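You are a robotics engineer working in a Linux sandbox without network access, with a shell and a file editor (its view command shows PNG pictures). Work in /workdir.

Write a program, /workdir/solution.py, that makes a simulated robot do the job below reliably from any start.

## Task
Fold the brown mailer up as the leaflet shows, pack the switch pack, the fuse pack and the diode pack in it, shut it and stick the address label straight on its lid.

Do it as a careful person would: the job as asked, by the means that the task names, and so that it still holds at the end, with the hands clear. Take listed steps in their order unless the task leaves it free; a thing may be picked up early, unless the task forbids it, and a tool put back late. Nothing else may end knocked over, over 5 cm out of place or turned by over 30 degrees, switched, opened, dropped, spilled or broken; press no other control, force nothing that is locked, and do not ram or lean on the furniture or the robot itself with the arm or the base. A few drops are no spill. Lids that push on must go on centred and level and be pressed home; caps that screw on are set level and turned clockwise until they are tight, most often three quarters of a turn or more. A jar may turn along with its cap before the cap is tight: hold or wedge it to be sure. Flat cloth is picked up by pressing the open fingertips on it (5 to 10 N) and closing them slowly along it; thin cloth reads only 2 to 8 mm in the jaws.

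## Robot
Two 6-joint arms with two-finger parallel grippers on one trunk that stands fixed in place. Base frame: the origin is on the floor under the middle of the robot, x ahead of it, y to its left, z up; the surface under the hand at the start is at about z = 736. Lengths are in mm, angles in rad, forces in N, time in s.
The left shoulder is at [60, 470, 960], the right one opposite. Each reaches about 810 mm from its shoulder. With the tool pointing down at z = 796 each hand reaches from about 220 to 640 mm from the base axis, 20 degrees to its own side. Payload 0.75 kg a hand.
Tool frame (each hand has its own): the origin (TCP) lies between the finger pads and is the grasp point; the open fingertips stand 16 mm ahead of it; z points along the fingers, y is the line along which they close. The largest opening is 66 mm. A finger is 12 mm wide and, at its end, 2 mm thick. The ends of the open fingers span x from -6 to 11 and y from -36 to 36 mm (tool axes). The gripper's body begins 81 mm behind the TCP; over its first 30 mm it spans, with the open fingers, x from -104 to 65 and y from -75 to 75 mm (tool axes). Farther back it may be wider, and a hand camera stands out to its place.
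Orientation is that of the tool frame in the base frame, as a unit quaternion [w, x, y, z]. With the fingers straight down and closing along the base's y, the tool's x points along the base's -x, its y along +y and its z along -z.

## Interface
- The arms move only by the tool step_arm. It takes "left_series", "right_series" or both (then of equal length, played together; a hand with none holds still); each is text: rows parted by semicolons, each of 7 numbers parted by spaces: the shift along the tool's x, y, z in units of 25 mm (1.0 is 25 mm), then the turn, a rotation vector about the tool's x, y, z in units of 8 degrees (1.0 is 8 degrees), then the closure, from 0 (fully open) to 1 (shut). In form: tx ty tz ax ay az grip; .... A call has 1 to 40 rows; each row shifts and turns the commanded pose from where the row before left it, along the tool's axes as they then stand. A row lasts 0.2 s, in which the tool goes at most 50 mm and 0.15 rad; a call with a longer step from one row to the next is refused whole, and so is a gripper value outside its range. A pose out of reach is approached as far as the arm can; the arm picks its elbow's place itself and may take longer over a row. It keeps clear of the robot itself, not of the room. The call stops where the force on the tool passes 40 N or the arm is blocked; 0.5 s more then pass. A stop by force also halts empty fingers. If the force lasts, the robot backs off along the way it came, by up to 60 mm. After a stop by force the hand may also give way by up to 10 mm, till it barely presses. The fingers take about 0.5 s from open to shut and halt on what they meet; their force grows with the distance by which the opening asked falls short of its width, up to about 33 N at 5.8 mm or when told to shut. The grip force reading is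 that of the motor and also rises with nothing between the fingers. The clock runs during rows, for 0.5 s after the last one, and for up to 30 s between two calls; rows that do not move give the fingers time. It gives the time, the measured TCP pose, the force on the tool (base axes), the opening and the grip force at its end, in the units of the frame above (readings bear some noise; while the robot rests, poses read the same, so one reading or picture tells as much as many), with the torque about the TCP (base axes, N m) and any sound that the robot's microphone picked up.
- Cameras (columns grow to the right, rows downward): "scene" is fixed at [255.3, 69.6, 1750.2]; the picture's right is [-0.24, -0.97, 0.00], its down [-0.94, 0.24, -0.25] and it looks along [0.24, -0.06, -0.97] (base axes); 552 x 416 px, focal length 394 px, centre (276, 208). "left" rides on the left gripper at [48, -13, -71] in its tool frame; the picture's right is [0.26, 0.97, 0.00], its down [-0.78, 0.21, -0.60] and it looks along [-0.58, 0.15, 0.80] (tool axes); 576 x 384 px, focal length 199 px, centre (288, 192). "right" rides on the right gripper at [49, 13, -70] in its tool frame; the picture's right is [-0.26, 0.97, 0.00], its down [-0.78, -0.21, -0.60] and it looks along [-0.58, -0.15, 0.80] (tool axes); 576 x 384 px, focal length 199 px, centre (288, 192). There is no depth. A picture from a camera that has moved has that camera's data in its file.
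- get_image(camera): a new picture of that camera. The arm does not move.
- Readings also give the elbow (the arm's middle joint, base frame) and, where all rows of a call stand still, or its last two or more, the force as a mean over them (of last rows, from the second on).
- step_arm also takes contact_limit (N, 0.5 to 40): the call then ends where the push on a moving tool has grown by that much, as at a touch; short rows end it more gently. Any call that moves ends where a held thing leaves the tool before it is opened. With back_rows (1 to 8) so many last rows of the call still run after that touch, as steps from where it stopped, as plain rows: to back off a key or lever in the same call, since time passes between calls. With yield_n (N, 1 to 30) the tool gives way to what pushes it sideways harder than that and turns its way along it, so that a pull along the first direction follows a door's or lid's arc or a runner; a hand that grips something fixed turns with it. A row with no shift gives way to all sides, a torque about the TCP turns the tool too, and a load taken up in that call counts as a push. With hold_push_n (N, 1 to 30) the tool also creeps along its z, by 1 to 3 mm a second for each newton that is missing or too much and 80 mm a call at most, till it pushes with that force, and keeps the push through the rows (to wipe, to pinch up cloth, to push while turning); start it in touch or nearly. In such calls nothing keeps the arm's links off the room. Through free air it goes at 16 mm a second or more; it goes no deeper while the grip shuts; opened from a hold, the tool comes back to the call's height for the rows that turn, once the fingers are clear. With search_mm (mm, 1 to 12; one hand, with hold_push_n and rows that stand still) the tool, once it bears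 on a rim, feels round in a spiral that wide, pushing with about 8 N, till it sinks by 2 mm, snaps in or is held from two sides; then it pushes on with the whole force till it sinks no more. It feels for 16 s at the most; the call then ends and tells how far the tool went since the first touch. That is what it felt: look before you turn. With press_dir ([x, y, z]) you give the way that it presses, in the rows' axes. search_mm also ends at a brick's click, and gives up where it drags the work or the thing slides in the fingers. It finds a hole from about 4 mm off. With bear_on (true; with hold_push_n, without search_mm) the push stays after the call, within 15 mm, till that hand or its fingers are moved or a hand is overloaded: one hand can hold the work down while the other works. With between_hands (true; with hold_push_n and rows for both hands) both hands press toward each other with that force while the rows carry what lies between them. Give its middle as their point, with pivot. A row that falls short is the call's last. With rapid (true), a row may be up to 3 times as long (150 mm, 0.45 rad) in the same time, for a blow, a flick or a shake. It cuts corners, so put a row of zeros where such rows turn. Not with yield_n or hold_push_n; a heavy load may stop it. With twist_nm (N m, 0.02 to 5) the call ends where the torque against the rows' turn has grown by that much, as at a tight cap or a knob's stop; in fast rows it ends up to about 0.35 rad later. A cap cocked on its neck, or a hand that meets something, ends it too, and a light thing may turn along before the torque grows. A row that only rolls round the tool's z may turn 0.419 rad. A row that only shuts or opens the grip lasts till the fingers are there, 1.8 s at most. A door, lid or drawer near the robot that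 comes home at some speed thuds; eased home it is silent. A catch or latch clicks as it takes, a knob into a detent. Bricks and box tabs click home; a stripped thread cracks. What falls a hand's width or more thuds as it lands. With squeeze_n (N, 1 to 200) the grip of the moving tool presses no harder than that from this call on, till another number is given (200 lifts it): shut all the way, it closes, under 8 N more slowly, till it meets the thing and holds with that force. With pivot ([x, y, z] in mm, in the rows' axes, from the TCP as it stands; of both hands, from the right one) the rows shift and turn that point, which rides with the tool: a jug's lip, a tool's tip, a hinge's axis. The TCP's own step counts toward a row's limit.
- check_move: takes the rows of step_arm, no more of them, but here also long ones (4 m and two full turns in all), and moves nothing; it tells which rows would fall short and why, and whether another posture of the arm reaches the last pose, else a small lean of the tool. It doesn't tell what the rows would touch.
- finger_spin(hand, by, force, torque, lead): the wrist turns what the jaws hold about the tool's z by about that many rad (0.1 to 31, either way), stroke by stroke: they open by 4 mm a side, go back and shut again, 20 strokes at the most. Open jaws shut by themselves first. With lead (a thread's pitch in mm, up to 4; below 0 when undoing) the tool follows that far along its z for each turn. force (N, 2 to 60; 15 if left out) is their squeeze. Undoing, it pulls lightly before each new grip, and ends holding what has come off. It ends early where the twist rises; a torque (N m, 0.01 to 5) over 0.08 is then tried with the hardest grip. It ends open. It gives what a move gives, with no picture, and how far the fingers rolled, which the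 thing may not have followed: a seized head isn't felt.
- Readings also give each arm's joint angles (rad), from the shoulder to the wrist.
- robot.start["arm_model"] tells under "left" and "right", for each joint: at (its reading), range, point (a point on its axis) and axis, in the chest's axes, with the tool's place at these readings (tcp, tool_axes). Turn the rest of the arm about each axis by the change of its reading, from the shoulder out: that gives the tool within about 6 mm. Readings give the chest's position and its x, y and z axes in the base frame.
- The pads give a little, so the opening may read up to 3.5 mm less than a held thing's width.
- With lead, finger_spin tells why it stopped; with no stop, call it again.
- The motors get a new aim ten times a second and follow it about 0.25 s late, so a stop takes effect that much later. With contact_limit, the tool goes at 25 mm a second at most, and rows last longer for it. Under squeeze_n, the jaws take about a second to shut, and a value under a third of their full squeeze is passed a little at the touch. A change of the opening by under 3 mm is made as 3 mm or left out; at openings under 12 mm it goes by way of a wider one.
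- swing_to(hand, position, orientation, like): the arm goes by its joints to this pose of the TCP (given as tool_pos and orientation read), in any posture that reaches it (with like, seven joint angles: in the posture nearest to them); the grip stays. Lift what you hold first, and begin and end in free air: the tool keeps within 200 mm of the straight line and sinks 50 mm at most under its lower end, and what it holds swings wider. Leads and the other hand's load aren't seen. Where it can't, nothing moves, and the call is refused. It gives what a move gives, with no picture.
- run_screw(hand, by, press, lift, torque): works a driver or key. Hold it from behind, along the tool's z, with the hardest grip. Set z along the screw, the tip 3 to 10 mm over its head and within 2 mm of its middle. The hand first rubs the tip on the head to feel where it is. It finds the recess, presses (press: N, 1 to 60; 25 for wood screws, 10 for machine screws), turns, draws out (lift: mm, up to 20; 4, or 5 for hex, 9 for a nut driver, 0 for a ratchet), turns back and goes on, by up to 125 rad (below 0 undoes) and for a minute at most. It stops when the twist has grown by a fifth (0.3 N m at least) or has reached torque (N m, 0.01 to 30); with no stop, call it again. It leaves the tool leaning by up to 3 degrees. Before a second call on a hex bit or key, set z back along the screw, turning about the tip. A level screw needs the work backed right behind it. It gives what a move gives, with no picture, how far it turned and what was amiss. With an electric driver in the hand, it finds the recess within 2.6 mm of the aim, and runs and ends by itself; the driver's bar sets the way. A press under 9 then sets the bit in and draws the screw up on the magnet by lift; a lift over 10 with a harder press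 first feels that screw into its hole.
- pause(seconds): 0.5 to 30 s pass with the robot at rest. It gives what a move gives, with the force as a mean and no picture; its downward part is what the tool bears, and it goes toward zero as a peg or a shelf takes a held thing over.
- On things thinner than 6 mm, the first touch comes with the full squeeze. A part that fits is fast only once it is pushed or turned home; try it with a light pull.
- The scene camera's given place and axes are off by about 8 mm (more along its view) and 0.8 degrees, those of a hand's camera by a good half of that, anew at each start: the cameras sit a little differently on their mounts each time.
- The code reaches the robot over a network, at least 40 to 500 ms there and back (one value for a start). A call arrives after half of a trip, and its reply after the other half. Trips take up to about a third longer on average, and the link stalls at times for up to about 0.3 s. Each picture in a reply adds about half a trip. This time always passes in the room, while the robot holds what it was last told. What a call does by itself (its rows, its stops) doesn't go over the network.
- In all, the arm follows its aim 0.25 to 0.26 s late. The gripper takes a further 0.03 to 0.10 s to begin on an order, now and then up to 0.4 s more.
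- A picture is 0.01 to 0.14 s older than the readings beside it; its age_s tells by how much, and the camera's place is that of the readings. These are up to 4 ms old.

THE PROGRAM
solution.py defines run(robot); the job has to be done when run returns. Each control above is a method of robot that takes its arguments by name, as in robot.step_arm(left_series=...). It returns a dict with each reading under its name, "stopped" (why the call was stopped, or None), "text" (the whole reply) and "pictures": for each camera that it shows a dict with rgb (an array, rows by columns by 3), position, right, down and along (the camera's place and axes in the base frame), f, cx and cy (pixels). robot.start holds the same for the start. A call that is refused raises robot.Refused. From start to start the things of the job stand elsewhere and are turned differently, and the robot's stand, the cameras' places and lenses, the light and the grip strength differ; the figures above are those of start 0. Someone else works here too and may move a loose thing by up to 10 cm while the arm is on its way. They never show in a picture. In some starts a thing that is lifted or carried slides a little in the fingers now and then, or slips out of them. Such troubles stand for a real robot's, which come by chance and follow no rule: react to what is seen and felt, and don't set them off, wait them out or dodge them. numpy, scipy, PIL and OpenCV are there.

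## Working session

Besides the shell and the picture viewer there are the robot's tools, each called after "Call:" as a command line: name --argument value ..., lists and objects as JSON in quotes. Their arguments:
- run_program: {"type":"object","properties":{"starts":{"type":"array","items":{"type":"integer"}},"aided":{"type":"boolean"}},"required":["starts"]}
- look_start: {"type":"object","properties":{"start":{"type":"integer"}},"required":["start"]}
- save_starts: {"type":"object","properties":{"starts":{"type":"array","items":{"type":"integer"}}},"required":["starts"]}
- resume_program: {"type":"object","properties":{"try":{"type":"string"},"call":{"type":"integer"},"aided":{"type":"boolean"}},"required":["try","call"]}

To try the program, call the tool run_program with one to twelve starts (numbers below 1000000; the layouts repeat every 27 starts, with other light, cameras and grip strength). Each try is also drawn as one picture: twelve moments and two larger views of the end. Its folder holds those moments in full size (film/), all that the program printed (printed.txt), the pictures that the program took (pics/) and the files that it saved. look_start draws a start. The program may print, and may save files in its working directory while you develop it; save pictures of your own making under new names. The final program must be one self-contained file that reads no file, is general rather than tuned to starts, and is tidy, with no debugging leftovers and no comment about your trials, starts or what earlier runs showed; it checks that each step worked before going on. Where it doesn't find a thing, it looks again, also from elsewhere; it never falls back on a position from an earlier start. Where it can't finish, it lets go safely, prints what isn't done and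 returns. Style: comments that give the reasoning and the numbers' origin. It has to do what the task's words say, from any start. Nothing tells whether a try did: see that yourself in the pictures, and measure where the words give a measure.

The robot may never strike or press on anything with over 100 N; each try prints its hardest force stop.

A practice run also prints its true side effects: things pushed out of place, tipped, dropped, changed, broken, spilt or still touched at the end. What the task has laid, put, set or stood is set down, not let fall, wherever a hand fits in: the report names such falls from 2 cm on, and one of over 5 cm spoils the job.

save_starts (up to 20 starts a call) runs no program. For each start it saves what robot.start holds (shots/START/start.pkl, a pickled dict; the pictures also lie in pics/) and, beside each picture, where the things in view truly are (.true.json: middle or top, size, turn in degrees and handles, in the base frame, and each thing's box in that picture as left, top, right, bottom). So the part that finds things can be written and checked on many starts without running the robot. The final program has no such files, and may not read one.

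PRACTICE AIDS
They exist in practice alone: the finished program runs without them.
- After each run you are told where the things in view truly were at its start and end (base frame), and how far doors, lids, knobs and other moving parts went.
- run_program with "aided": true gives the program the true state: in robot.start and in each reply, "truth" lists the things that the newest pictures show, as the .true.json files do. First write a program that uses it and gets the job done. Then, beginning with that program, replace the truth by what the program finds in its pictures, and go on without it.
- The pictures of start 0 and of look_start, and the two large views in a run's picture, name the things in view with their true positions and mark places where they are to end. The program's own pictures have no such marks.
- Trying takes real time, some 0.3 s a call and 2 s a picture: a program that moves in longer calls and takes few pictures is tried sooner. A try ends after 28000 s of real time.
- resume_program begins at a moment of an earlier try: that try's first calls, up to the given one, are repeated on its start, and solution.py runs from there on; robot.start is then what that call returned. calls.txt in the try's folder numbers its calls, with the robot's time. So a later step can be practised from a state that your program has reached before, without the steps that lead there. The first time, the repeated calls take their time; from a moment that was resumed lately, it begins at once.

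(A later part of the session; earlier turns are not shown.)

Call:
run_program --starts '[201,202,203,204,205,206,207,208,209,210,211,212]' --aided false

```text
start 201: the program ran to its end; ended at 1448 s after 717 calls; force stops 0; side effects: none; picture: runs/163_start201/film.png
truly, at the start (base frame, mm): brown mailer middle [444.0, -133.0, 737.0], turned 172.0 degrees; switch pack middle [321.0, 161.0, 743.0], turned 151.0 degrees; brown mailer inside top [444.0, -137.0, 738.0], turned 172.0 degrees; fuse pack middle [311.0, 44.0, 743.0], turned -101.0 degrees; diode pack middle [385.0, 41.0, 743.0], turned -94.0 degrees; address label middle [517.0, 79.0, 810.0], turned -92.0 degrees; brown mailer right back ear middle [331.0, -199.0, 737.0], turned to 0.0 degrees (shut 90.0, open 0.0); brown mailer back wall middle [432.0, -215.0, 737.0], turned to -0.0 degrees (shut 90.0, open 0.0); brown mailer right lid wing middle [326.0, -282.0, 737.0], turned to 0.0 degrees (shut 90.0, open 0.0); brown mailer right outer wall middle [330.0, -116.0, 737.0], turned to -0.0 degrees (shut 90.0, open 0.0); brown mailer lid middle [420.0, -296.0, 737.0], turned to -0.0 degrees (shut 90.0, open 0.0); brown mailer right wall top middle [296.0, -111.0, 737.0], turned to -0.0 degrees (shut 90.0, open 0.0); brown mailer right inner wall middle [262.0, -106.0, 737.0], turned to -0.0 degrees (shut 90.0, open 0.0); brown mailer right front ear middle [355.0, -37.0, 737.0], turned to -0.0 degrees (shut 90.0, open 0.0); brown mailer left back ear middle [534.0, -229.0, 737.0], turned to 0.0 degrees (shut 90.0, open 0.0); brown mailer front wall middle [456.0, -51.0, 737.0], turned to 0.0 degrees (shut 90.0, open 0.0)
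truly, at the end (base frame, mm): address label middle [425.0, -141.0, 799.0], turned -132.0 degrees; thumb screw middle [487.0, -661.0, 794.0], turned -91.0 degrees; case cover middle [500.0, -763.0, 795.0], turned -91.0 degrees; thumb screw middle [485.0, -803.0, 794.0], turned -91.0 degrees; torch body middle [500.0, -763.0, 772.0], turned -91.0 degrees; grip clip middle [548.0, -728.0, 778.0], turned -91.0 degrees; scrap tray middle [357.0, -957.0, 748.0], turned -91.0 degrees
truly, parts that move: brown mailer right back ear turns from 90 (shut) to 0 (open) degrees: 0 at the start, -7.9 to 141.5 on the way, 89.5 at the end; brown mailer back wall turns from 90 (shut) to 0 (open) degrees: -0 at the start, -0 to 140.1 on the way, 91.2 at the end; brown mailer right lid wing turns from 90 (shut) to 0 (open) degrees: 0 at the start, 0 to 159.3 on the way, 90.1 at the end; brown mailer right outer wall turns from 90 (shut) to 0 (open) degrees: -0 at the start, -0.1 to 90.4 on the way, 89.6 at the end; brown mailer lid turns from 90 (shut) to 0 (open) degrees: -0 at the start, -2 to 91.5 on the way, 91.5 at the end; brown mailer right wall top turns from 90 (shut) to 0 (open) degrees: -0 at the start, -0 to 142.7 on the way, 86.6 at the end; brown mailer right inner wall turns from 90 (shut) to 0 (open) degrees: -0 at the start, -0 to 96.2 on the way, 92.7 at the end; brown mailer right front ear turns from 90 (shut) to 0 (open) degrees: -0 at the start, -2.8 to 130.7 on the way, 89.4 at the end
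While trying to pack the fuse pack: the fuse pack is not where it was.
The mailer is packed, shut and labelled.
The label is 0 degrees off straight.

start 202: the program ran to its end; ended at 1448 s after 729 calls; force stops 0; side effects: none; picture: runs/163_start202/film.png
truly, at the start (base frame, mm): brown mailer middle [469.0, -147.0, 743.0], turned -131.0 degrees; switch pack middle [323.0, 19.0, 749.0], turned -135.0 degrees; brown mailer inside top [472.0, -150.0, 744.0], turned -131.0 degrees; fuse pack middle [511.0, 137.0, 749.0], turned 32.0 degrees; diode pack middle [403.0, 20.0, 749.0], turned 109.0 degrees; address label middle [618.0, 155.0, 817.0], turned -104.0 degrees; brown mailer left front ear middle [476.0, -16.0, 743.0], turned to -0.0 degrees (shut 90.0, open 0.0); brown mailer right front ear middle [340.0, -170.0, 743.0], turned to -0.0 degrees (shut 90.0, open 0.0); brown mailer front wall middle [407.0, -93.0, 743.0], turned to 0.0 degrees (shut 90.0, open 0.0); brown mailer right outer wall middle [393.0, -233.0, 743.0], turned to -0.0 degrees (shut 90.0, open 0.0); brown mailer right wall top middle [370.0, -260.0, 743.0], turned to -0.0 degrees (shut 90.0, open 0.0); brown mailer right inner wall middle [348.0, -285.0, 743.0], turned to -0.0 degrees (shut 90.0, open 0.0); brown mailer left outer wall middle [545.0, -61.0, 743.0], turned to -0.0 degrees (shut 90.0, open 0.0); brown mailer left wall top middle [568.0, -35.0, 743.0], turned to -0.0 degrees (shut 90.0, open 0.0); brown mailer left inner wall middle [591.0, -9.0, 743.0], turned to -0.0 degrees (shut 90.0, open 0.0); brown mailer right back ear middle [463.0, -278.0, 743.0], turned to 0.0 degrees (shut 90.0, open 0.0)
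truly, at the end (base frame, mm): address label middle [446.0, -150.0, 806.0], turned -134.0 degrees; thumb screw middle [506.0, -596.0, 800.0], turned -90.0 degrees; thumb screw middle [506.0, -738.0, 800.0], turned -90.0 degrees; case cover middle [521.0, -697.0, 801.0], turned -90.0 degrees; torch body middle [521.0, -697.0, 778.0], turned -90.0 degrees; grip clip middle [568.0, -662.0, 785.0], turned -90.0 degrees; scrap tray middle [381.0, -893.0, 754.0], turned -90.0 degrees
truly, parts that move: brown mailer left front ear turns from 90 (shut) to 0 (open) degrees: -0 at the start, -1.7 to 130.3 on the way, 89.5 at the end; brown mailer right front ear turns from 90 (shut) to 0 (open) degrees: -0 at the start, -1.7 to 128.1 on the way, 89.5 at the end; brown mailer front wall turns from 90 (shut) to 0 (open) degrees: 0 at the start, -0.2 to 135.8 on the way, 89.2 at the end; brown mailer right outer wall turns from 90 (shut) to 0 (open) degrees: -0 at the start, -0 to 90.4 on the way, 89.6 at the end; brown mailer right wall top turns from 90 (shut) to 0 (open) degrees: -0 at the start, -0.1 to 141.3 on the way, 81.1 at the end; brown mailer right inner wall turns from 90 (shut) to 0 (open) degrees: -0 at the start, -0 to 101.8 on the way, 98.1 at the end; brown mailer left outer wall turns from 90 (shut) to 0 (open) degrees: -0 at the start, -0 to 90.4 on the way, 89.6 at the end; brown mailer left wall top turns from 90 (shut) to 0 (open) degrees: -0 at the start, -0 to 145.9 on the way, 87.5 at the end
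While trying to tip the blank up: it has not worked.
The mailer is packed, shut and labelled.
The label is 0 degrees off straight.

start 203: the program ran to its end; ended at 1408 s after 710 calls; force stops 0; side effects: none; picture: runs/163_start203/film.png
truly, at the start (base frame, mm): brown mailer middle [387.0, -164.0, 750.0], turned -79.0 degrees; switch pack middle [279.0, 143.0, 756.0], turned -58.0 degrees; brown mailer inside top [391.0, -163.0, 751.0], turned -79.0 degrees; fuse pack middle [407.0, 116.0, 756.0], turned 159.0 degrees; diode pack middle [367.0, 183.0, 756.0], turned 15.0 degrees; address label middle [511.0, 141.0, 823.0], turned -103.0 degrees; brown mailer left front ear middle [288.0, -78.0, 750.0], turned to -0.0 degrees (shut 90.0, open 0.0); brown mailer left outer wall middle [366.0, -51.0, 750.0], turned to -0.0 degrees (shut 90.0, open 0.0); brown mailer front wall middle [306.0, -179.0, 750.0], turned to 0.0 degrees (shut 90.0, open 0.0); brown mailer left wall top middle [359.0, -16.0, 750.0], turned to -0.0 degrees (shut 90.0, open 0.0); brown mailer left inner wall middle [353.0, 17.0, 750.0], turned to -0.0 degrees (shut 90.0, open 0.0); brown mailer left back ear middle [448.0, -48.0, 750.0], turned to 0.0 degrees (shut 90.0, open 0.0); brown mailer back wall middle [469.0, -148.0, 750.0], turned to -0.0 degrees (shut 90.0, open 0.0); brown mailer right front ear middle [326.0, -280.0, 750.0], turned to -0.0 degrees (shut 90.0, open 0.0); brown mailer right outer wall middle [408.0, -277.0, 750.0], turned to -0.0 degrees (shut 90.0, open 0.0); brown mailer left lid wing middle [531.0, -40.0, 750.0], turned to 0.0 degrees (shut 90.0, open 0.0)
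truly, at the end (base frame, mm): brown mailer inside top [472.0, -115.0, 751.0], turned -131.0 degrees; address label middle [458.0, -128.0, 812.0], turned -131.0 degrees; thumb screw middle [569.0, -572.0, 807.0], turned -79.0 degrees; thumb screw middle [595.0, -712.0, 807.0], turned -79.0 degrees; case cover middle [602.0, -670.0, 808.0], turned -79.0 degrees; torch body middle [602.0, -670.0, 785.0], turned -79.0 degrees; grip clip middle [642.0, -626.0, 791.0], turned -79.0 degrees; scrap tray middle [501.0, -888.0, 761.0], turned -79.0 degrees
truly, parts that move: brown mailer left front ear turns from 90 (shut) to 0 (open) degrees: -0 at the start, -1.5 to 123.3 on the way, 89.4 at the end; brown mailer left outer wall turns from 90 (shut) to 0 (open) degrees: -0 at the start, -0 to 90.4 on the way, 89.6 at the end; brown mailer front wall turns from 90 (shut) to 0 (open) degrees: 0 at the start, -0.1 to 135.6 on the way, 89.2 at the end; brown mailer left wall top turns from 90 (shut) to 0 (open) degrees: -0 at the start, -0.1 to 144.7 on the way, 94.9 at the end; brown mailer left inner wall turns from 90 (shut) to 0 (open) degrees: -0 at the start, -0 to 97.1 on the way, 84.5 at the end; brown mailer left back ear turns from 90 (shut) to 0 (open) degrees: 0 at the start, -1 to 140.8 on the way, 89.4 at the end; brown mailer back wall turns from 90 (shut) to 0 (open) degrees: -0 at the start, -0 to 139.6 on the way, 91.2 at the end; brown mailer right front ear turns from 90 (shut) to 0 (open) degrees: -0 at the start, -1.6 to 132.5 on the way, 89.4 at the end
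The mailer is packed, shut and labelled.
The label is 0 degrees off straight.

start 204: the program ran to its end; ended at 1775 s after 821 calls; force stops 0; side effects: none; picture: runs/163_start204/film.png
truly, at the start (base frame, mm): brown mailer middle [462.0, -212.0, 750.0], turned -137.0 degrees; switch pack middle [334.0, 149.0, 756.0], turned -41.0 degrees; brown mailer inside top [465.0, -215.0, 751.0], turned -137.0 degrees; fuse pack middle [478.0, 213.0, 756.0], turned -66.0 degrees; diode pack middle [401.0, 25.0, 756.0], turned -125.0 degrees; address label middle [563.0, 20.0, 824.0], turned -67.0 degrees; brown mailer right front ear middle [332.0, -223.0, 750.0], turned to -0.0 degrees (shut 90.0, open 0.0); brown mailer front wall middle [405.0, -152.0, 750.0], turned to 0.0 degrees (shut 90.0, open 0.0); brown mailer right outer wall middle [378.0, -291.0, 750.0], turned to -0.0 degrees (shut 90.0, open 0.0); brown mailer left front ear middle [481.0, -83.0, 750.0], turned to -0.0 degrees (shut 90.0, open 0.0); brown mailer right wall top middle [353.0, -315.0, 750.0], turned to -0.0 degrees (shut 90.0, open 0.0); brown mailer right inner wall middle [328.0, -338.0, 750.0], turned to -0.0 degrees (shut 90.0, open 0.0); brown mailer left outer wall middle [546.0, -133.0, 750.0], turned to -0.0 degrees (shut 90.0, open 0.0); brown mailer right back ear middle [443.0, -342.0, 750.0], turned to 0.0 degrees (shut 90.0, open 0.0); brown mailer back wall middle [519.0, -273.0, 750.0], turned to -0.0 degrees (shut 90.0, open 0.0); brown mailer left wall top middle [571.0, -109.0, 750.0], turned to -0.0 degrees (shut 90.0, open 0.0)
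truly, at the end (base frame, mm): address label middle [417.0, 77.0, 813.0], turned -46.0 degrees; case cover middle [537.0, -727.0, 808.0], turned -86.0 degrees; thumb screw middle [526.0, -768.0, 807.0], turned -86.0 degrees; torch body middle [537.0, -727.0, 785.0], turned -86.0 degrees; grip clip middle [582.0, -688.0, 792.0], turned -86.0 degrees; brown mailer left wall top middle [350.0, 146.0, 813.0], turned to 87.1 degrees (shut 90.0, open 0.0); brown mailer left outer wall middle [348.0, 148.0, 782.0], turned to 89.6 degrees (shut 90.0, open 0.0); brown mailer left lid wing middle [357.0, 140.0, 788.0], turned to 91.9 degrees (shut 90.0, open 0.0); brown mailer left inner wall middle [353.0, 143.0, 783.0], turned to 92.3 degrees (shut 90.0, open 0.0); scrap tray middle [412.0, -932.0, 761.0], turned -86.0 degrees; brown mailer back wall middle [441.0, 120.0, 782.0], turned to 91.2 degrees (shut 90.0, open 0.0)
truly, parts that move: brown mailer right front ear turns from 90 (shut) to 0 (open) degrees: -0 at the start, -2.7 to 127.4 on the way, 89.4 at the end; brown mailer front wall turns from 90 (shut) to 0 (open) degrees: 0 at the start, -0.3 to 136.7 on the way, 89.2 at the end; brown mailer right outer wall turns from 90 (shut) to 0 (open) degrees: -0 at the start, -0.3 to 90.4 on the way, 89.6 at the end; brown mailer left front ear turns from 90 (shut) to 0 (open) degrees: -0 at the start, -2.8 to 134.2 on the way, 89.4 at the end; brown mailer right wall top turns from 90 (shut) to 0 (open) degrees: -0 at the start, -0.1 to 138.1 on the way, 89.3 at the end; brown mailer right inner wall turns from 90 (shut) to 0 (open) degrees: -0 at the start, -0 to 99.2 on the way, 90.1 at the end; brown mailer left outer wall turns from 90 (shut) to 0 (open) degrees: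 -0 at the start, -0 to 90.4 on the way, 89.6 at the end; brown mailer right back ear turns from 90 (shut) to 0 (open) degrees: 0 at the start, -4.2 to 140.8 on the way, 89.4 at the end
While trying to lay the label on: the label is not on the lid.
While trying to lay the label on: the right arm cannot follow a line.
The mailer is packed, shut and labelled.
The label is 1 degrees off straight.

start 205: the program ran to its end; ended at 2080 s after 957 calls; force stops 0; side effects: none; picture: runs/163_start205/film.png
truly, at the start (base frame, mm): brown mailer middle [319.0, -172.0, 736.0], turned -93.0 degrees; switch pack middle [301.0, 149.0, 742.0], turned 66.0 degrees; brown mailer inside top [323.0, -172.0, 737.0], turned -93.0 degrees; fuse pack middle [230.0, 44.0, 742.0], turned -117.0 degrees; diode pack middle [398.0, 102.0, 742.0], turned 146.0 degrees; address label middle [481.0, 137.0, 810.0], turned -115.0 degrees; brown mailer left outer wall middle [326.0, -57.0, 736.0], turned to -0.0 degrees (shut 90.0, open 0.0); brown mailer back wall middle [402.0, -176.0, 736.0], turned to -0.0 degrees (shut 90.0, open 0.0); brown mailer left back ear middle [406.0, -74.0, 736.0], turned to 0.0 degrees (shut 90.0, open 0.0); brown mailer left wall top middle [328.0, -22.0, 736.0], turned to -0.0 degrees (shut 90.0, open 0.0); brown mailer front wall middle [236.0, -167.0, 736.0], turned to 0.0 degrees (shut 90.0, open 0.0); brown mailer left front ear middle [244.0, -64.0, 736.0], turned to -0.0 degrees (shut 90.0, open 0.0); brown mailer left inner wall middle [330.0, 12.0, 736.0], turned to -0.0 degrees (shut 90.0, open 0.0); brown mailer lid middle [483.0, -181.0, 736.0], turned to -0.0 degrees (shut 90.0, open 0.0); brown mailer left lid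 wing middle [489.0, -86.0, 736.0], turned to 0.0 degrees (shut 90.0, open 0.0); brown mailer right outer wall middle [312.0, -286.0, 736.0], turned to -0.0 degrees (shut 90.0, open 0.0)
truly, at the end (base frame, mm): address label middle [339.0, -197.0, 799.0], turned -140.0 degrees; thumb screw middle [332.0, -620.0, 793.0], turned -96.0 degrees; case cover middle [336.0, -723.0, 794.0], turned -96.0 degrees; thumb screw middle [317.0, -761.0, 793.0], turned -96.0 degrees; grip clip middle [387.0, -692.0, 778.0], turned -96.0 degrees; torch body middle [336.0, -723.0, 771.0], turned -96.0 degrees; leaflet middle [623.0, -759.0, 867.0], turned -96.0 degrees; scrap tray middle [177.0, -903.0, 747.0], turned -96.0 degrees; dead battery middle [375.0, -930.0, 749.0], turned -90.0 degrees
truly, parts that move: brown mailer left outer wall turns from 90 (shut) to 0 (open) degrees: -0 at the start, -0 to 90.4 on the way, 89.6 at the end; brown mailer back wall turns from 90 (shut) to 0 (open) degrees: -0 at the start, -0 to 139.8 on the way, 91.2 at the end; brown mailer left back ear turns from 90 (shut) to 0 (open) degrees: 0 at the start, -0.9 to 141.9 on the way, 89.4 at the end; brown mailer left wall top turns from 90 (shut) to 0 (open) degrees: -0 at the start, -0.1 to 143.9 on the way, 94.8 at the end; brown mailer front wall turns from 90 (shut) to 0 (open) degrees: 0 at the start, 0 to 136.7 on the way, 89.2 at the end; brown mailer left front ear turns from 90 (shut) to 0 (open) degrees: -0 at the start, -2.7 to 124.1 on the way, 89.4 at the end; brown mailer left inner wall turns from 90 (shut) to 0 (open) degrees: -0 at the start, -0 to 95.8 on the way, 84.6 at the end; brown mailer lid turns from 90 (shut) to 0 (open) degrees: -0 at the start, -1.1 to 91.5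 on the way, 91.5 at the end
The mailer is packed, shut and labelled.
The label is 1 degrees off straight.

start 206: the program ran to its end; ended at 1499 s after 659 calls; force stops 0; side effects: none; picture: runs/163_start206/film.png
truly, at the start (base frame, mm): brown mailer middle [391.0, -250.0, 750.0], turned -43.0 degrees; switch pack middle [385.0, 54.0, 757.0], turned -99.0 degrees; brown mailer inside top [393.0, -247.0, 752.0], turned -43.0 degrees; fuse pack middle [395.0, 162.0, 757.0], turned -154.0 degrees; diode pack middle [508.0, 96.0, 757.0], turned -83.0 degrees; address label middle [587.0, 139.0, 824.0], turned -124.0 degrees; brown mailer left lid wing middle [432.0, -64.0, 750.0], turned to 0.0 degrees (shut 90.0, open 0.0); brown mailer left outer wall middle [306.0, -172.0, 750.0], turned to -0.0 degrees (shut 90.0, open 0.0); brown mailer left wall top middle [280.0, -148.0, 750.0], turned to -0.0 degrees (shut 90.0, open 0.0); brown mailer left back ear middle [370.0, -120.0, 750.0], turned to 0.0 degrees (shut 90.0, open 0.0); brown mailer left inner wall middle [255.0, -125.0, 750.0], turned to -0.0 degrees (shut 90.0, open 0.0); brown mailer left front ear middle [260.0, -240.0, 750.0], turned to -0.0 degrees (shut 90.0, open 0.0); brown mailer back wall middle [447.0, -188.0, 750.0], turned to -0.0 degrees (shut 90.0, open 0.0); brown mailer front wall middle [335.0, -311.0, 750.0], turned to 0.0 degrees (shut 90.0, open 0.0); brown mailer lid middle [502.0, -128.0, 750.0], turned to -0.0 degrees (shut 90.0, open 0.0); brown mailer tuck flap middle [554.0, -71.0, 750.0], turned to -0.0 degrees (shut 90.0, open 0.0)
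truly, at the end (base frame, mm): address label middle [437.0, -154.0, 813.0], turned -135.0 degrees; thumb screw middle [457.0, -647.0, 807.0], turned -95.0 degrees; case cover middle [464.0, -750.0, 808.0], turned -95.0 degrees; thumb screw middle [446.0, -788.0, 807.0], turned -95.0 degrees; torch body middle [464.0, -750.0, 786.0], turned -95.0 degrees; grip clip middle [514.0, -718.0, 792.0], turned -95.0 degrees; scrap tray middle [308.0, -933.0, 761.0], turned -95.0 degrees
truly, parts that move: brown mailer left lid wing turns from 90 (shut) to 0 (open) degrees: 0 at the start, -3.1 to 161.3 on the way, 91.1 at the end; brown mailer left outer wall turns from 90 (shut) to 0 (open) degrees: -0 at the start, -0 to 90.4 on the way, 89.6 at the end; brown mailer left wall top turns from 90 (shut) to 0 (open) degrees: -0 at the start, -0 to 143.8 on the way, 94.8 at the end; brown mailer left back ear turns from 90 (shut) to 0 (open) degrees: 0 at the start, -1 to 142.3 on the way, 89.4 at the end; brown mailer left inner wall turns from 90 (shut) to 0 (open) degrees: -0 at the start, -0 to 92.5 on the way, 84.5 at the end; brown mailer left front ear turns from 90 (shut) to 0 (open) degrees: -0 at the start, -1.8 to 125.8 on the way, 89.4 at the end; brown mailer back wall turns from 90 (shut) to 0 (open) degrees: -0 at the start, -0 to 139.5 on the way, 91.2 at the end; brown mailer front wall turns from 90 (shut) to 0 (open) degrees: 0 at the start, 0 to 135.8 on the way, 89.2 at the end
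While trying to make room: the switch pack is not where it was.
The mailer is packed, shut and labelled.
The label is 0 degrees off straight.

start 207: the program ran to its end; ended at 1320 s after 696 calls; force stops 0; side effects: none; picture: runs/163_start207/film.png
truly, at the start (base frame, mm): brown mailer middle [349.0, -214.0, 742.0], turned -88.0 degrees; switch pack middle [371.0, 64.0, 749.0], turned -17.0 degrees; brown mailer inside top [353.0, -214.0, 744.0], turned -88.0 degrees; fuse pack middle [402.0, 150.0, 749.0], turned 17.0 degrees; diode pack middle [485.0, -15.0, 749.0], turned -68.0 degrees; address label middle [591.0, 110.0, 816.0], turned -122.0 degrees; brown mailer back wall middle [432.0, -212.0, 742.0], turned to -0.0 degrees (shut 90.0, open 0.0); brown mailer right back ear middle [433.0, -314.0, 742.0], turned to 0.0 degrees (shut 90.0, open 0.0); brown mailer right outer wall middle [352.0, -329.0, 742.0], turned to -0.0 degrees (shut 90.0, open 0.0); brown mailer front wall middle [266.0, -216.0, 742.0], turned to 0.0 degrees (shut 90.0, open 0.0); brown mailer left back ear middle [428.0, -109.0, 742.0], turned to 0.0 degrees (shut 90.0, open 0.0); brown mailer lid middle [513.0, -209.0, 742.0], turned to -0.0 degrees (shut 90.0, open 0.0); brown mailer left outer wall middle [346.0, -99.0, 742.0], turned to -0.0 degrees (shut 90.0, open 0.0); brown mailer right wall top middle [353.0, -364.0, 742.0], turned to -0.0 degrees (shut 90.0, open 0.0); brown mailer right lid wing middle [516.0, -304.0, 742.0], turned to 0.0 degrees (shut 90.0, open 0.0); brown mailer right front ear middle [270.0, -319.0, 742.0], turned to -0.0 degrees (shut 90.0, open 0.0)
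truly, at the end (base frame, mm): address label middle [448.0, -162.0, 805.0], turned -121.0 degrees; thumb screw middle [417.0, -641.0, 799.0], turned -95.0 degrees; case cover middle [422.0, -744.0, 800.0], turned -95.0 degrees; thumb screw middle [404.0, -782.0, 799.0], turned -95.0 degrees; grip clip middle [472.0, -712.0, 784.0], turned -95.0 degrees; torch body middle [422.0, -744.0, 778.0], turned -95.0 degrees; scrap tray middle [265.0, -926.0, 753.0], turned -95.0 degrees
truly, parts that move: brown mailer back wall turns from 90 (shut) to 0 (open) degrees: -0 at the start, -0 to 138.3 on the way, 91.2 at the end; brown mailer right back ear turns from 90 (shut) to 0 (open) degrees: 0 at the start, -5.4 to 143.7 on the way, 89.5 at the end; brown mailer right outer wall turns from 90 (shut) to 0 (open) degrees: -0 at the start, -0 to 90.4 on the way, 89.6 at the end; brown mailer front wall turns from 90 (shut) to 0 (open) degrees: 0 at the start, 0 to 136.4 on the way, 89.2 at the end; brown mailer left back ear turns from 90 (shut) to 0 (open) degrees: 0 at the start, -1 to 141.7 on the way, 89.4 at the end; brown mailer lid turns from 90 (shut) to 0 (open) degrees: -0 at the start, -3.6 to 91.5 on the way, 91.5 at the end; brown mailer left outer wall turns from 90 (shut) to 0 (open) degrees: -0 at the start, -0 to 90.4 on the way, 89.6 at the end; brown mailer right wall top turns from 90 (shut) to 0 (open) degrees: -0 at the start, -0 to 142.9 on the way, 82.1 at the end
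The mailer is packed, shut and labelled.
The label is 0 degrees off straight.

start 208: the program ran to its end; ended at 1482 s after 778 calls; force stops 0; side effects: none; picture: runs/163_start208/film.png
truly, at the start (base frame, mm): brown mailer middle [368.0, -236.0, 736.0], turned -94.0 degrees; switch pack middle [511.0, 98.0, 742.0], turned -33.0 degrees; brown mailer inside top [372.0, -236.0, 737.0], turned -94.0 degrees; fuse pack middle [372.0, 166.0, 742.0], turned -145.0 degrees; diode pack middle [438.0, 32.0, 742.0], turned -7.0 degrees; address label middle [504.0, -7.0, 810.0], turned -110.0 degrees; brown mailer front wall middle [286.0, -230.0, 736.0], turned to 0.0 degrees (shut 90.0, open 0.0); brown mailer left outer wall middle [377.0, -121.0, 736.0], turned to -0.0 degrees (shut 90.0, open 0.0); brown mailer back wall middle [451.0, -242.0, 736.0], turned to -0.0 degrees (shut 90.0, open 0.0); brown mailer left inner wall middle [382.0, -53.0, 736.0], turned to -0.0 degrees (shut 90.0, open 0.0); brown mailer left front ear middle [294.0, -128.0, 736.0], turned to -0.0 degrees (shut 90.0, open 0.0); brown mailer left back ear middle [457.0, -140.0, 736.0], turned to 0.0 degrees (shut 90.0, open 0.0); brown mailer left wall top middle [379.0, -86.0, 736.0], turned to -0.0 degrees (shut 90.0, open 0.0); brown mailer right outer wall middle [360.0, -351.0, 736.0], turned to -0.0 degrees (shut 90.0, open 0.0); brown mailer right front ear middle [280.0, -332.0, 736.0], turned to -0.0 degrees (shut 90.0, open 0.0); brown mailer right back ear middle [442.0, -344.0, 736.0], turned to 0.0 degrees (shut 90.0, open 0.0)
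truly, at the end (base frame, mm): address label middle [349.0, -109.0, 798.0], turned -153.0 degrees; thumb screw middle [315.0, -659.0, 793.0], turned -104.0 degrees; case cover middle [305.0, -762.0, 794.0], turned -104.0 degrees; thumb screw middle [282.0, -797.0, 793.0], turned -104.0 degrees; grip clip middle [360.0, -738.0, 778.0], turned -104.0 degrees; torch body middle [305.0, -762.0, 771.0], turned -104.0 degrees; leaflet middle [585.0, -836.0, 867.0], turned -104.0 degrees; scrap tray middle [123.0, -919.0, 747.0], turned -104.0 degrees
truly, parts that move: brown mailer front wall turns from 90 (shut) to 0 (open) degrees: 0 at the start, 0 to 136.2 on the way, 89.2 at the end; brown mailer left outer wall turns from 90 (shut) to 0 (open) degrees: -0 at the start, -0 to 90.4 on the way, 89.6 at the end; brown mailer back wall turns from 90 (shut) to 0 (open) degrees: -0 at the start, -0 to 136.8 on the way, 91.2 at the end; brown mailer left inner wall turns from 90 (shut) to 0 (open) degrees: -0 at the start, -0 to 94.3 on the way, 88.5 at the end; brown mailer left front ear turns from 90 (shut) to 0 (open) degrees: -0 at the start, -2.1 to 121.9 on the way, 89.4 at the end; brown mailer left back ear turns from 90 (shut) to 0 (open) degrees: 0 at the start, -1.2 to 144.9 on the way, 89.4 at the end; brown mailer left wall top turns from 90 (shut) to 0 (open) degrees: -0 at the start, -0.1 to 143.6 on the way, 90.9 at the end; brown mailer right outer wall turns from 90 (shut) to 0 (open) degrees: -0 at the start, -0 to 90.4 on the way, 89.6 at the end
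While trying to pack the fuse pack: the fuse pack is not where it was.
The mailer is packed, shut and labelled.
The label is 0 degrees off straight.

start 209: the program ran to its end; ended at 1731 s after 895 calls; force stops 0; side effects: none; picture: runs/163_start209/film.png
truly, at the start (base frame, mm): brown mailer middle [334.0, -261.0, 739.0], turned -115.0 degrees; switch pack middle [325.0, -55.0, 745.0], turned -101.0 degrees; brown mailer inside top [338.0, -263.0, 740.0], turned -115.0 degrees; fuse pack middle [424.0, -11.0, 745.0], turned 173.0 degrees; diode pack middle [343.0, 75.0, 745.0], turned 162.0 degrees; address label middle [498.0, -41.0, 813.0], turned -98.0 degrees; brown mailer left inner wall middle [413.0, -96.0, 739.0], turned to -0.0 degrees (shut 90.0, open 0.0); brown mailer right back ear middle [364.0, -389.0, 739.0], turned to 0.0 degrees (shut 90.0, open 0.0); brown mailer right outer wall middle [285.0, -365.0, 739.0], turned to -0.0 degrees (shut 90.0, open 0.0); brown mailer left wall top middle [399.0, -126.0, 739.0], turned to -0.0 degrees (shut 90.0, open 0.0); brown mailer left front ear middle [305.0, -134.0, 739.0], turned to -0.0 degrees (shut 90.0, open 0.0); brown mailer right wall top middle [270.0, -397.0, 739.0], turned to -0.0 degrees (shut 90.0, open 0.0); brown mailer back wall middle [409.0, -297.0, 739.0], turned to -0.0 degrees (shut 90.0, open 0.0); label feeder middle [557.0, -49.0, 775.0], turned -98.0 degrees; brown mailer right lid wing middle [442.0, -418.0, 739.0], turned to 0.0 degrees (shut 90.0, open 0.0); brown mailer right inner wall middle [255.0, -427.0, 739.0], turned to -0.0 degrees (shut 90.0, open 0.0)
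truly, at the end (base frame, mm): address label middle [346.0, -157.0, 801.0], turned -135.0 degrees; thumb screw middle [378.0, -712.0, 796.0], turned -96.0 degrees; case cover middle [382.0, -814.0, 797.0], turned -96.0 degrees; thumb screw middle [364.0, -853.0, 796.0], turned -96.0 degrees; grip clip middle [433.0, -783.0, 780.0], turned -96.0 degrees; torch body middle [382.0, -814.0, 774.0], turned -96.0 degrees
truly, parts that move: brown mailer left inner wall turns from 90 (shut) to 0 (open) degrees: -0 at the start, -0 to 95.3 on the way, 88.7 at the end; brown mailer right back ear turns from 90 (shut) to 0 (open) degrees: 0 at the start, -8.1 to 149.1 on the way, 89.5 at the end; brown mailer right outer wall turns from 90 (shut) to 0 (open) degrees: -0 at the start, -0.1 to 90.4 on the way, 89.6 at the end; brown mailer left wall top turns from 90 (shut) to 0 (open) degrees: -0 at the start, -0.1 to 155.7 on the way, 90.7 at the end; brown mailer left front ear turns from 90 (shut) to 0 (open) degrees: -0 at the start, -3.1 to 146.7 on the way, 89.4 at the end; brown mailer right wall top turns from 90 (shut) to 0 (open) degrees: -0 at the start, -0.1 to 136.9 on the way, 87.6 at the end; brown mailer back wall turns from 90 (shut) to 0 (open) degrees: -0 at the start, -0 to 140.1 on the way, 91.1 at the end; brown mailer right lid wing turns from 90 (shut) to 0 (open) degrees: 0 at the start, -0.1 to 159.8 on the way, 89.4 at the end
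While trying to lay the label on: the mailer does not get to where it can be worked on.
The mailer is packed, shut and labelled.
The label is 0 degrees off straight.

start 210: the program ran to its end; ended at 1655 s after 723 calls; force stops 0; side effects: none; picture: runs/163_start210/film.png
truly, at the start (base frame, mm): brown mailer middle [472.0, -243.0, 751.0], turned 144.0 degrees; switch pack middle [421.0, -6.0, 757.0], turned 16.0 degrees; brown mailer inside top [469.0, -246.0, 752.0], turned 144.0 degrees; fuse pack middle [388.0, 105.0, 757.0], turned -13.0 degrees; diode pack middle [300.0, -19.0, 757.0], turned -39.0 degrees; address label middle [576.0, -11.0, 825.0], turned -114.0 degrees; brown mailer back wall middle [423.0, -310.0, 751.0], turned to -0.0 degrees (shut 90.0, open 0.0); brown mailer lid middle [374.0, -376.0, 751.0], turned to -0.0 degrees (shut 90.0, open 0.0); brown mailer right back ear middle [341.0, -248.0, 751.0], turned to 0.0 degrees (shut 90.0, open 0.0); brown mailer right lid wing middle [298.0, -319.0, 751.0], turned to 0.0 degrees (shut 90.0, open 0.0); brown mailer left back ear middle [506.0, -370.0, 751.0], turned to 0.0 degrees (shut 90.0, open 0.0); brown mailer left lid wing middle [451.0, -432.0, 751.0], turned to 0.0 degrees (shut 90.0, open 0.0); brown mailer right outer wall middle [379.0, -175.0, 751.0], turned to -0.0 degrees (shut 90.0, open 0.0); brown mailer tuck flap middle [328.0, -438.0, 751.0], turned to -0.0 degrees (shut 90.0, open 0.0); brown mailer left outer wall middle [564.0, -311.0, 751.0], turned to -0.0 degrees (shut 90.0, open 0.0); brown mailer right wall top middle [351.0, -154.0, 751.0], turned to -0.0 degrees (shut 90.0, open 0.0)
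truly, at the end (base frame, mm): address label middle [432.0, -151.0, 814.0], turned -131.0 degrees; thumb screw middle [383.0, -728.0, 808.0], turned -98.0 degrees; case cover middle [383.0, -831.0, 809.0], turned -98.0 degrees; grip clip middle [435.0, -802.0, 793.0], turned -98.0 degrees; thumb screw middle [363.0, -868.0, 808.0], turned -98.0 degrees; torch body middle [383.0, -831.0, 786.0], turned -98.0 degrees
truly, parts that move: brown mailer back wall turns from 90 (shut) to 0 (open) degrees: -0 at the start, -0 to 139.9 on the way, 91.2 at the end; brown mailer lid turns from 90 (shut) to 0 (open) degrees: -0 at the start, -0.6 to 91.5 on the way, 91.5 at the end; brown mailer right back ear turns from 90 (shut) to 0 (open) degrees: 0 at the start, -7.7 to 139.8 on the way, 89.5 at the end; brown mailer right lid wing turns from 90 (shut) to 0 (open) degrees: 0 at the start, 0 to 161.6 on the way, 91.2 at the end; brown mailer left back ear turns from 90 (shut) to 0 (open) degrees: 0 at the start, -1 to 141.8 on the way, 89.4 at the end; brown mailer left lid wing turns from 90 (shut) to 0 (open) degrees: 0 at the start, -2.6 to 159.7 on the way, 91 at the end; brown mailer right outer wall turns from 90 (shut) to 0 (open) degrees: -0 at the start, -0 to 90.4 on the way, 89.6 at the end; brown mailer tuck flap turns from 90 (shut) to 0 (open) degrees: -0 at the start, -0 to 88.2 on the way, 88.1 at the end
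The mailer is packed, shut and labelled.
The label is 0 degrees off straight.

start 211: the program ran to its end; ended at 1688 s after 697 calls; force stops 0; side effects: none; picture: runs/163_start211/film.png
truly, at the start (base frame, mm): brown mailer middle [358.0, -180.0, 738.0], turned -52.0 degrees; switch pack middle [293.0, 75.0, 744.0], turned -25.0 degrees; brown mailer inside top [362.0, -177.0, 739.0], turned -52.0 degrees; fuse pack middle [444.0, 155.0, 744.0], turned 133.0 degrees; diode pack middle [285.0, 176.0, 744.0], turned 164.0 degrees; address label middle [537.0, 183.0, 812.0], turned -72.0 degrees; brown mailer left outer wall middle [288.0, -89.0, 738.0], turned to -0.0 degrees (shut 90.0, open 0.0); brown mailer left back ear middle [360.0, -49.0, 738.0], turned to 0.0 degrees (shut 90.0, open 0.0); brown mailer back wall middle [424.0, -129.0, 738.0], turned to -0.0 degrees (shut 90.0, open 0.0); brown mailer left wall top middle [267.0, -61.0, 738.0], turned to -0.0 degrees (shut 90.0, open 0.0); brown mailer left front ear middle [231.0, -149.0, 738.0], turned to -0.0 degrees (shut 90.0, open 0.0); brown mailer left inner wall middle [246.0, -34.0, 738.0], turned to -0.0 degrees (shut 90.0, open 0.0); brown mailer front wall middle [293.0, -230.0, 738.0], turned to 0.0 degrees (shut 90.0, open 0.0); brown mailer left lid wing middle [430.0, -4.0, 738.0], turned to 0.0 degrees (shut 90.0, open 0.0); brown mailer lid middle [489.0, -79.0, 738.0], turned to -0.0 degrees (shut 90.0, open 0.0); brown mailer right back ear middle [486.0, -211.0, 738.0], turned to 0.0 degrees (shut 90.0, open 0.0)
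truly, at the end (base frame, mm): address label middle [444.0, -130.0, 801.0], turned -130.0 degrees; thumb screw middle [507.0, -731.0, 795.0], turned -87.0 degrees; case cover middle [519.0, -690.0, 796.0], turned -87.0 degrees; torch body middle [519.0, -690.0, 773.0], turned -87.0 degrees; grip clip middle [564.0, -652.0, 780.0], turned -87.0 degrees; scrap tray middle [391.0, -894.0, 749.0], turned -87.0 degrees
truly, parts that move: brown mailer left outer wall turns from 90 (shut) to 0 (open) degrees: -0 at the start, -0 to 90.4 on the way, 89.6 at the end; brown mailer left back ear turns from 90 (shut) to 0 (open) degrees: 0 at the start, -3.9 to 142.6 on the way, 89.4 at the end; brown mailer back wall turns from 90 (shut) to 0 (open) degrees: -0 at the start, -0 to 137.4 on the way, 91.2 at the end; brown mailer left wall top turns from 90 (shut) to 0 (open) degrees: -0 at the start, -0 to 142.9 on the way, 90.6 at the end; brown mailer left front ear turns from 90 (shut) to 0 (open) degrees: -0 at the start, -2.4 to 132.7 on the way, 89.4 at the end; brown mailer left inner wall turns from 90 (shut) to 0 (open) degrees: -0 at the start, -0 to 96.3 on the way, 88.7 at the end; brown mailer front wall turns from 90 (shut) to 0 (open) degrees: 0 at the start, 0 to 136.4 on the way, 89.2 at the end; brown mailer left lid wing turns from 90 (shut) to 0 (open) degrees: 0 at the start, -3.4 to 159.6 on the way, 90.3 at the end
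While trying to roll the right side in: a move was cut short (out of reach).
The mailer is packed, shut and labelled.
The label is 0 degrees off straight.

start 212: the program ran to its end; ended at 1835 s after 854 calls; force stops 0; side effects: none; picture: runs/163_start212/film.png
truly, at the start (base frame, mm): brown mailer middle [281.0, -240.0, 739.0], turned -111.0 degrees; switch pack middle [320.0, 112.0, 746.0], turned 13.0 degrees; brown mailer inside top [285.0, -242.0, 741.0], turned -111.0 degrees; fuse pack middle [433.0, 129.0, 746.0], turned -102.0 degrees; diode pack middle [232.0, 27.0, 746.0], turned -20.0 degrees; address label middle [483.0, 74.0, 813.0], turned -117.0 degrees; brown mailer left inner wall middle [346.0, -68.0, 739.0], turned to -0.0 degrees (shut 90.0, open 0.0); label feeder middle [536.0, 47.0, 775.0], turned -117.0 degrees; brown mailer left wall top middle [334.0, -100.0, 739.0], turned to -0.0 degrees (shut 90.0, open 0.0); brown mailer left outer wall middle [321.0, -133.0, 739.0], turned to -0.0 degrees (shut 90.0, open 0.0); brown mailer left front ear middle [241.0, -116.0, 739.0], turned to -0.0 degrees (shut 90.0, open 0.0); brown mailer back wall middle [359.0, -270.0, 739.0], turned to -0.0 degrees (shut 90.0, open 0.0); brown mailer lid middle [435.0, -298.0, 739.0], turned to -0.0 degrees (shut 90.0, open 0.0); brown mailer left back ear middle [393.0, -173.0, 739.0], turned to 0.0 degrees (shut 90.0, open 0.0); brown mailer left lid wing middle [468.0, -209.0, 739.0], turned to 0.0 degrees (shut 90.0, open 0.0); brown mailer right back ear middle [321.0, -365.0, 739.0], turned to 0.0 degrees (shut 90.0, open 0.0)
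truly, at the end (base frame, mm): address label middle [345.0, -230.0, 802.0], turned -133.0 degrees; thumb screw middle [221.0, -678.0, 796.0], turned -105.0 degrees; grip clip middle [264.0, -757.0, 781.0], turned -105.0 degrees; case cover middle [209.0, -780.0, 797.0], turned -105.0 degrees; thumb screw middle [185.0, -815.0, 796.0], turned -105.0 degrees; torch body middle [209.0, -780.0, 775.0], turned -105.0 degrees; leaflet middle [487.0, -859.0, 871.0], turned -105.0 degrees; brown mailer right wall top middle [296.0, -271.0, 803.0], turned to 83.1 degrees (shut 90.0, open 0.0); brown mailer right outer wall middle [294.0, -273.0, 771.0], turned to 89.6 degrees (shut 90.0, open 0.0); brown mailer right lid wing middle [303.0, -266.0, 777.0], turned to 90.3 degrees (shut 90.0, open 0.0); brown mailer right inner wall middle [299.0, -268.0, 773.0], turned to 96.2 degrees (shut 90.0, open 0.0)
truly, parts that move: brown mailer left inner wall turns from 90 (shut) to 0 (open) degrees: -0 at the start, -0 to 96.2 on the way, 84.5 at the end; brown mailer left wall top turns from 90 (shut) to 0 (open) degrees: -0 at the start, -0.1 to 147.1 on the way, 94.8 at the end; brown mailer left outer wall turns from 90 (shut) to 0 (open) degrees: -0 at the start, -0 to 90.4 on the way, 89.6 at the end; brown mailer left front ear turns from 90 (shut) to 0 (open) degrees: -0 at the start, -1.6 to 135.3 on the way, 89.5 at the end; brown mailer back wall turns from 90 (shut) to 0 (open) degrees: -0 at the start, -0 to 140.1 on the way, 91.2 at the end; brown mailer lid turns from 90 (shut) to 0 (open) degrees: -0 at the start, -0.4 to 91.5 on the way, 91.5 at the end; brown mailer left back ear turns from 90 (shut) to 0 (open) degrees: 0 at the start, -1 to 142.2 on the way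, 89.4 at the end; brown mailer left lid wing turns from 90 (shut) to 0 (open) degrees: 0 at the start, -3.1 to 159.3 on the way, 90.3 at the end
The mailer is packed, shut and labelled.
The label is 2 degrees off straight.
```

```bash
cd /workdir; cat /tmp/all_stress.txt; echo; ls runs/163_start201/film | tr '\n' ' '; cat > /tmp/t7.py <<'E'
import sys,glob,json,numpy as np,cv2
from PIL import Image
sys.path.insert(0,'/workdir')
ends=eval(sys.argv[2]); tiles=[]
for s,(x,y,z,yaw) in ends.items():
    f=sorted(glob.glob(f'/workdir/runs/{sys.argv[1]}_start{s}/pics/*_scene.png'),key=lambda p:int(p.split('/')[-1].split('_')[0]))[-1]
    c=json.load(open(f[:-4]+'.json')); im=np.array(Image.open(f).convert('RGB'))
    a=np.radians(yaw); u,v=np.meshgrid(np.arange(-140,110,.6),np.arange(90,-90,-.6))
    P=np.stack([x+u*np.cos(a)-v*np.sin(a),y+u*np.sin(a)+v*np.cos(a),0*u+z],-1)-c['position']
    d=P@c['along']; t=cv2.remap(im,(c['cx']+c['f']*(P@c['right'])/d).astype('f'),(c['cy']+c['f']*(P@c['down'])/d).astype('f'),cv2.INTER_CUBIC)
    cv2.putText(t,str(s),(4,16),0,.55,(255,255,0),2); tiles.append(t)
while len(tiles)%4: tiles.append(0*tiles[0])
Image.fromarray(np.vstack([np.hstack(tiles[i:i+4]) for i in range(0,len(tiles),4)])).save('/workdir/v/s.png')
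E
python3 /tmp/t7.py 163 "{201:(425,-141,799,-132),202:(446,-150,806,-134),203:(458,-128,812,-131),204:(417,77,813,-46),205:(339,-197,799,-140),206:(437,-154,813,-135),207:(448,-162,805,-121),208:(349,-109,798,-153),209:(346,-157,801,-135),210:(432,-151,814,-131),211:(444,-130,801,-130),212:(345,-230,802,-133)}"
```

```text
0:FAIL[g:3180 < work:2963 < main:3190 < run:3108 KeyError('diode pack')] 1:d3t9s1 2:FAIL[g:3180 < work:2963 < main:3190 < run:3108 KeyError('switch pack')] 3:d3t7s0 4:d2t12s0 5:d4t6s0 6:d6t8s0 7:d3t5s0 8:d4t6s0 9:d4t6s0 10:d3t6s0 11:d3t5s0 12:d3t8s0 13:d4t5s0 14:d4t5s0 15:d4t11s0 16:d2t6s0 17:d3t7s0 18:d3t7s0 19:FAIL[count:2973 < work:2959 < main:3190 < run:3108 GiveUp('6 tries to pack the diode pack have failed')] 20:FAIL[count:2973 < work:2959 < main:3190 < run:3108 GiveUp('6 tries to pack the fuse pack have failed')] 21:d3t8s0 22:d1t6s0 23:d2t10s0 24:d3t12s0 25:FAIL[count:2973 < work:2959 < main:3190 < run:3108 GiveUp('6 tries to pack the diode pack have failed')] 26:d1t8s0 
00_0s.png 01_204s.png 02_437s.png 03_742s.png 04_871s.png 05_1011s.png 06_1129s.png 07_1186s.png 08_1242s.png 09_1328s.png 10_1405s.png 11_1448s.png 
```

View /workdir/v/s.png

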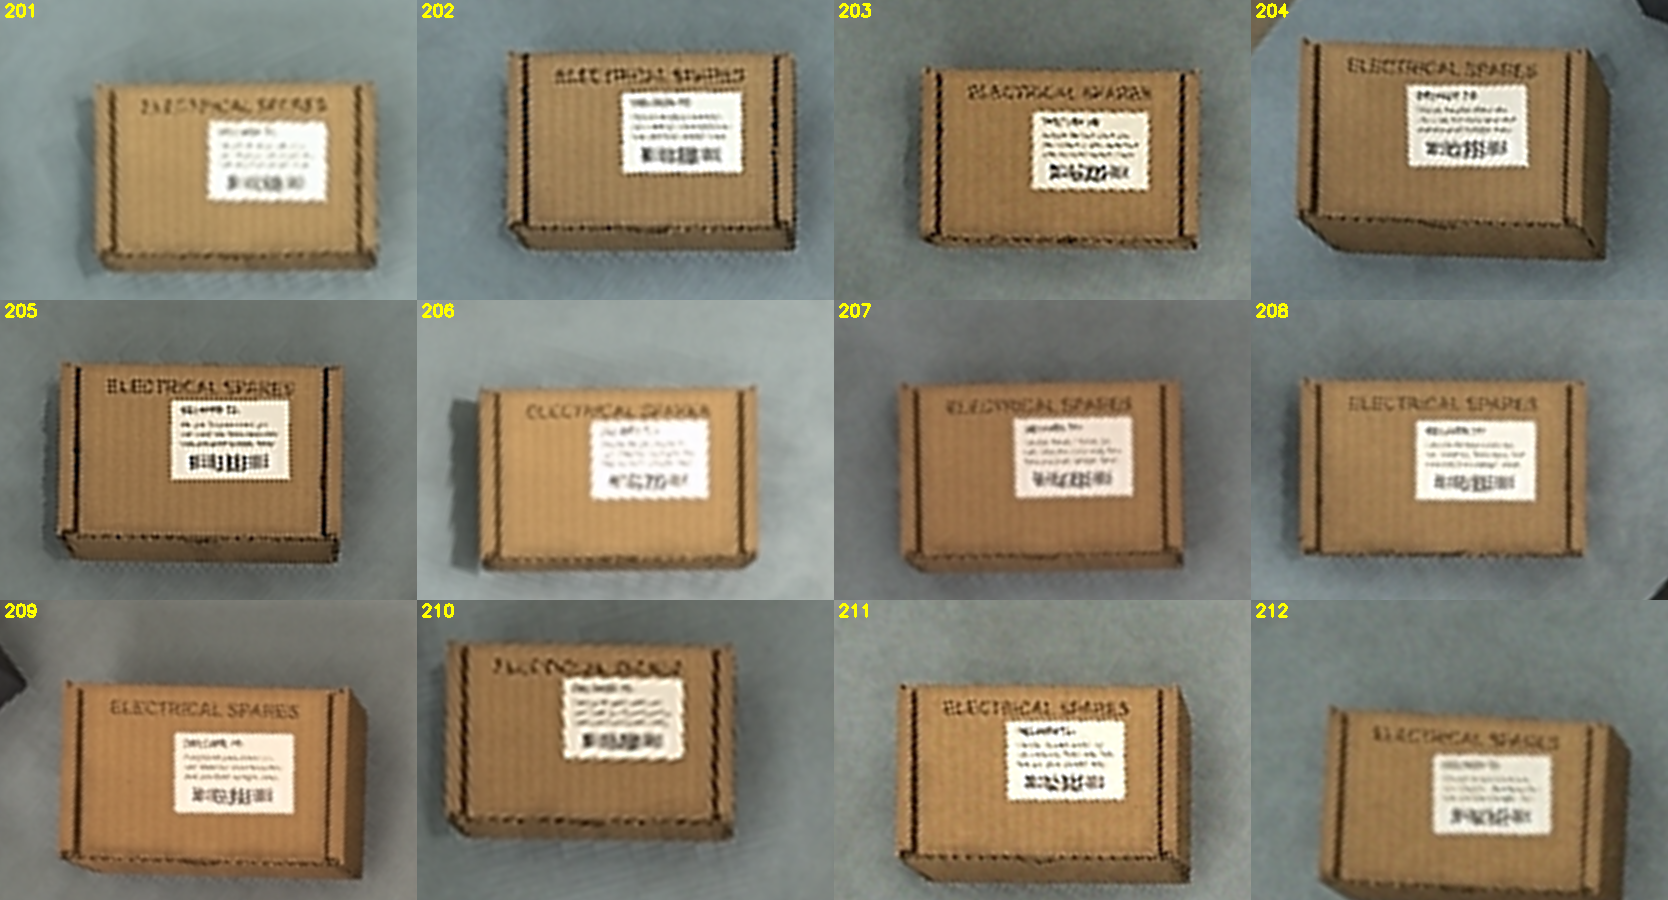

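```bash
cd /workdir && for s in 1 19 20 25; do echo "== $s"; grep -h "MOVED" /tmp/mock/$s/log.txt; grep -v "look\|engage" /tmp/mock/$s/log.txt | grep -B3 -A4 -m1 SETB | cut -c1-170; done
```

```text
== 1
215 618s MOVED fuse pack (392.9,233.3)/31.1 (321.0,221.1)/14.1
383 1095s best_for (400.0,-120.0)/-140.0
388 1113s tow R@[-28,-94,2] az-78 el0 r270 f0(400.0,-120.0)/-140.0
399 1146s FOLD 383 crease tuck flap t @389 > 
399 1146s SETBACK there is no clear way for the arms.
418 1201s FOLD 404 shut lid @405 > 
438 1262s DELIVER 418 label pick424l L@[-8,-12,66] az-120 el13 r270 f0 R@[18,16,66] az30 el68 r90 f0 seen[18, 2]/0 [-268,-148,75]/84/0
449 1304s DELIVER 438 dab @439
450 1305s DONE 54s real
== 19
246 694s MOVED diode pack (598.7,125.9)/113.4 (659.8,51.0)/110.6
318 898s DELIVER 302 switch pack pick308l @309 seen[-32, 4]/-90 [61,-226,8]/46/0
334 929s DELIVER 318 fuse pack pick324l @325 seen[-1, 4]/-90 [153,-102,8]/-66/0
334 929s DELIVER 334 diode pack
334 929s SETBACK the diode pack is out of reach.
338 945s DELIVER 338 diode pack
338 945s SETBACK the diode pack is out of reach.
341 960s DELIVER 341 diode pack
341 960s SETBACK the diode pack is out of reach.
== 20
306 810s MOVED fuse pack (587.8,101.8)/132.4 (644.0,57.1)/116.0
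350 935s FOLD 335 roll L side in @336 > 
366 968s DELIVER 350 switch pack pick356l @357 seen[-32, 4]/-90 [-32,-20,8]/-22/0
366 968s DELIVER 366 fuse pack
366 968s SETBACK the fuse pack is out of reach.
370 986s DELIVER 370 fuse pack
370 986s SETBACK the fuse pack is out of reach.
373 1000s DELIVER 373 fuse pack
373 1000s SETBACK the fuse pack is out of reach.
== 25
224 648s MOVED diode pack (627.2,-123.3)/47.1 (693.9,-91.5)/23.9
288 829s DELIVER 267 switch pack t pick278l @279 seen[-32, 4]/-90 [-31,-224,9]/-76/0
304 866s DELIVER 288 fuse pack pick294r @295 seen[-1, 4]/-90 [20,-152,9]/11/0
304 866s DELIVER 304 diode pack
304 866s SETBACK the diode pack is out of reach.
308 886s DELIVER 308 diode pack
308 886s SETBACK the diode pack is out of reach.
311 902s DELIVER 311 diode pack
311 902s SETBACK the diode pack is out of reach.
```

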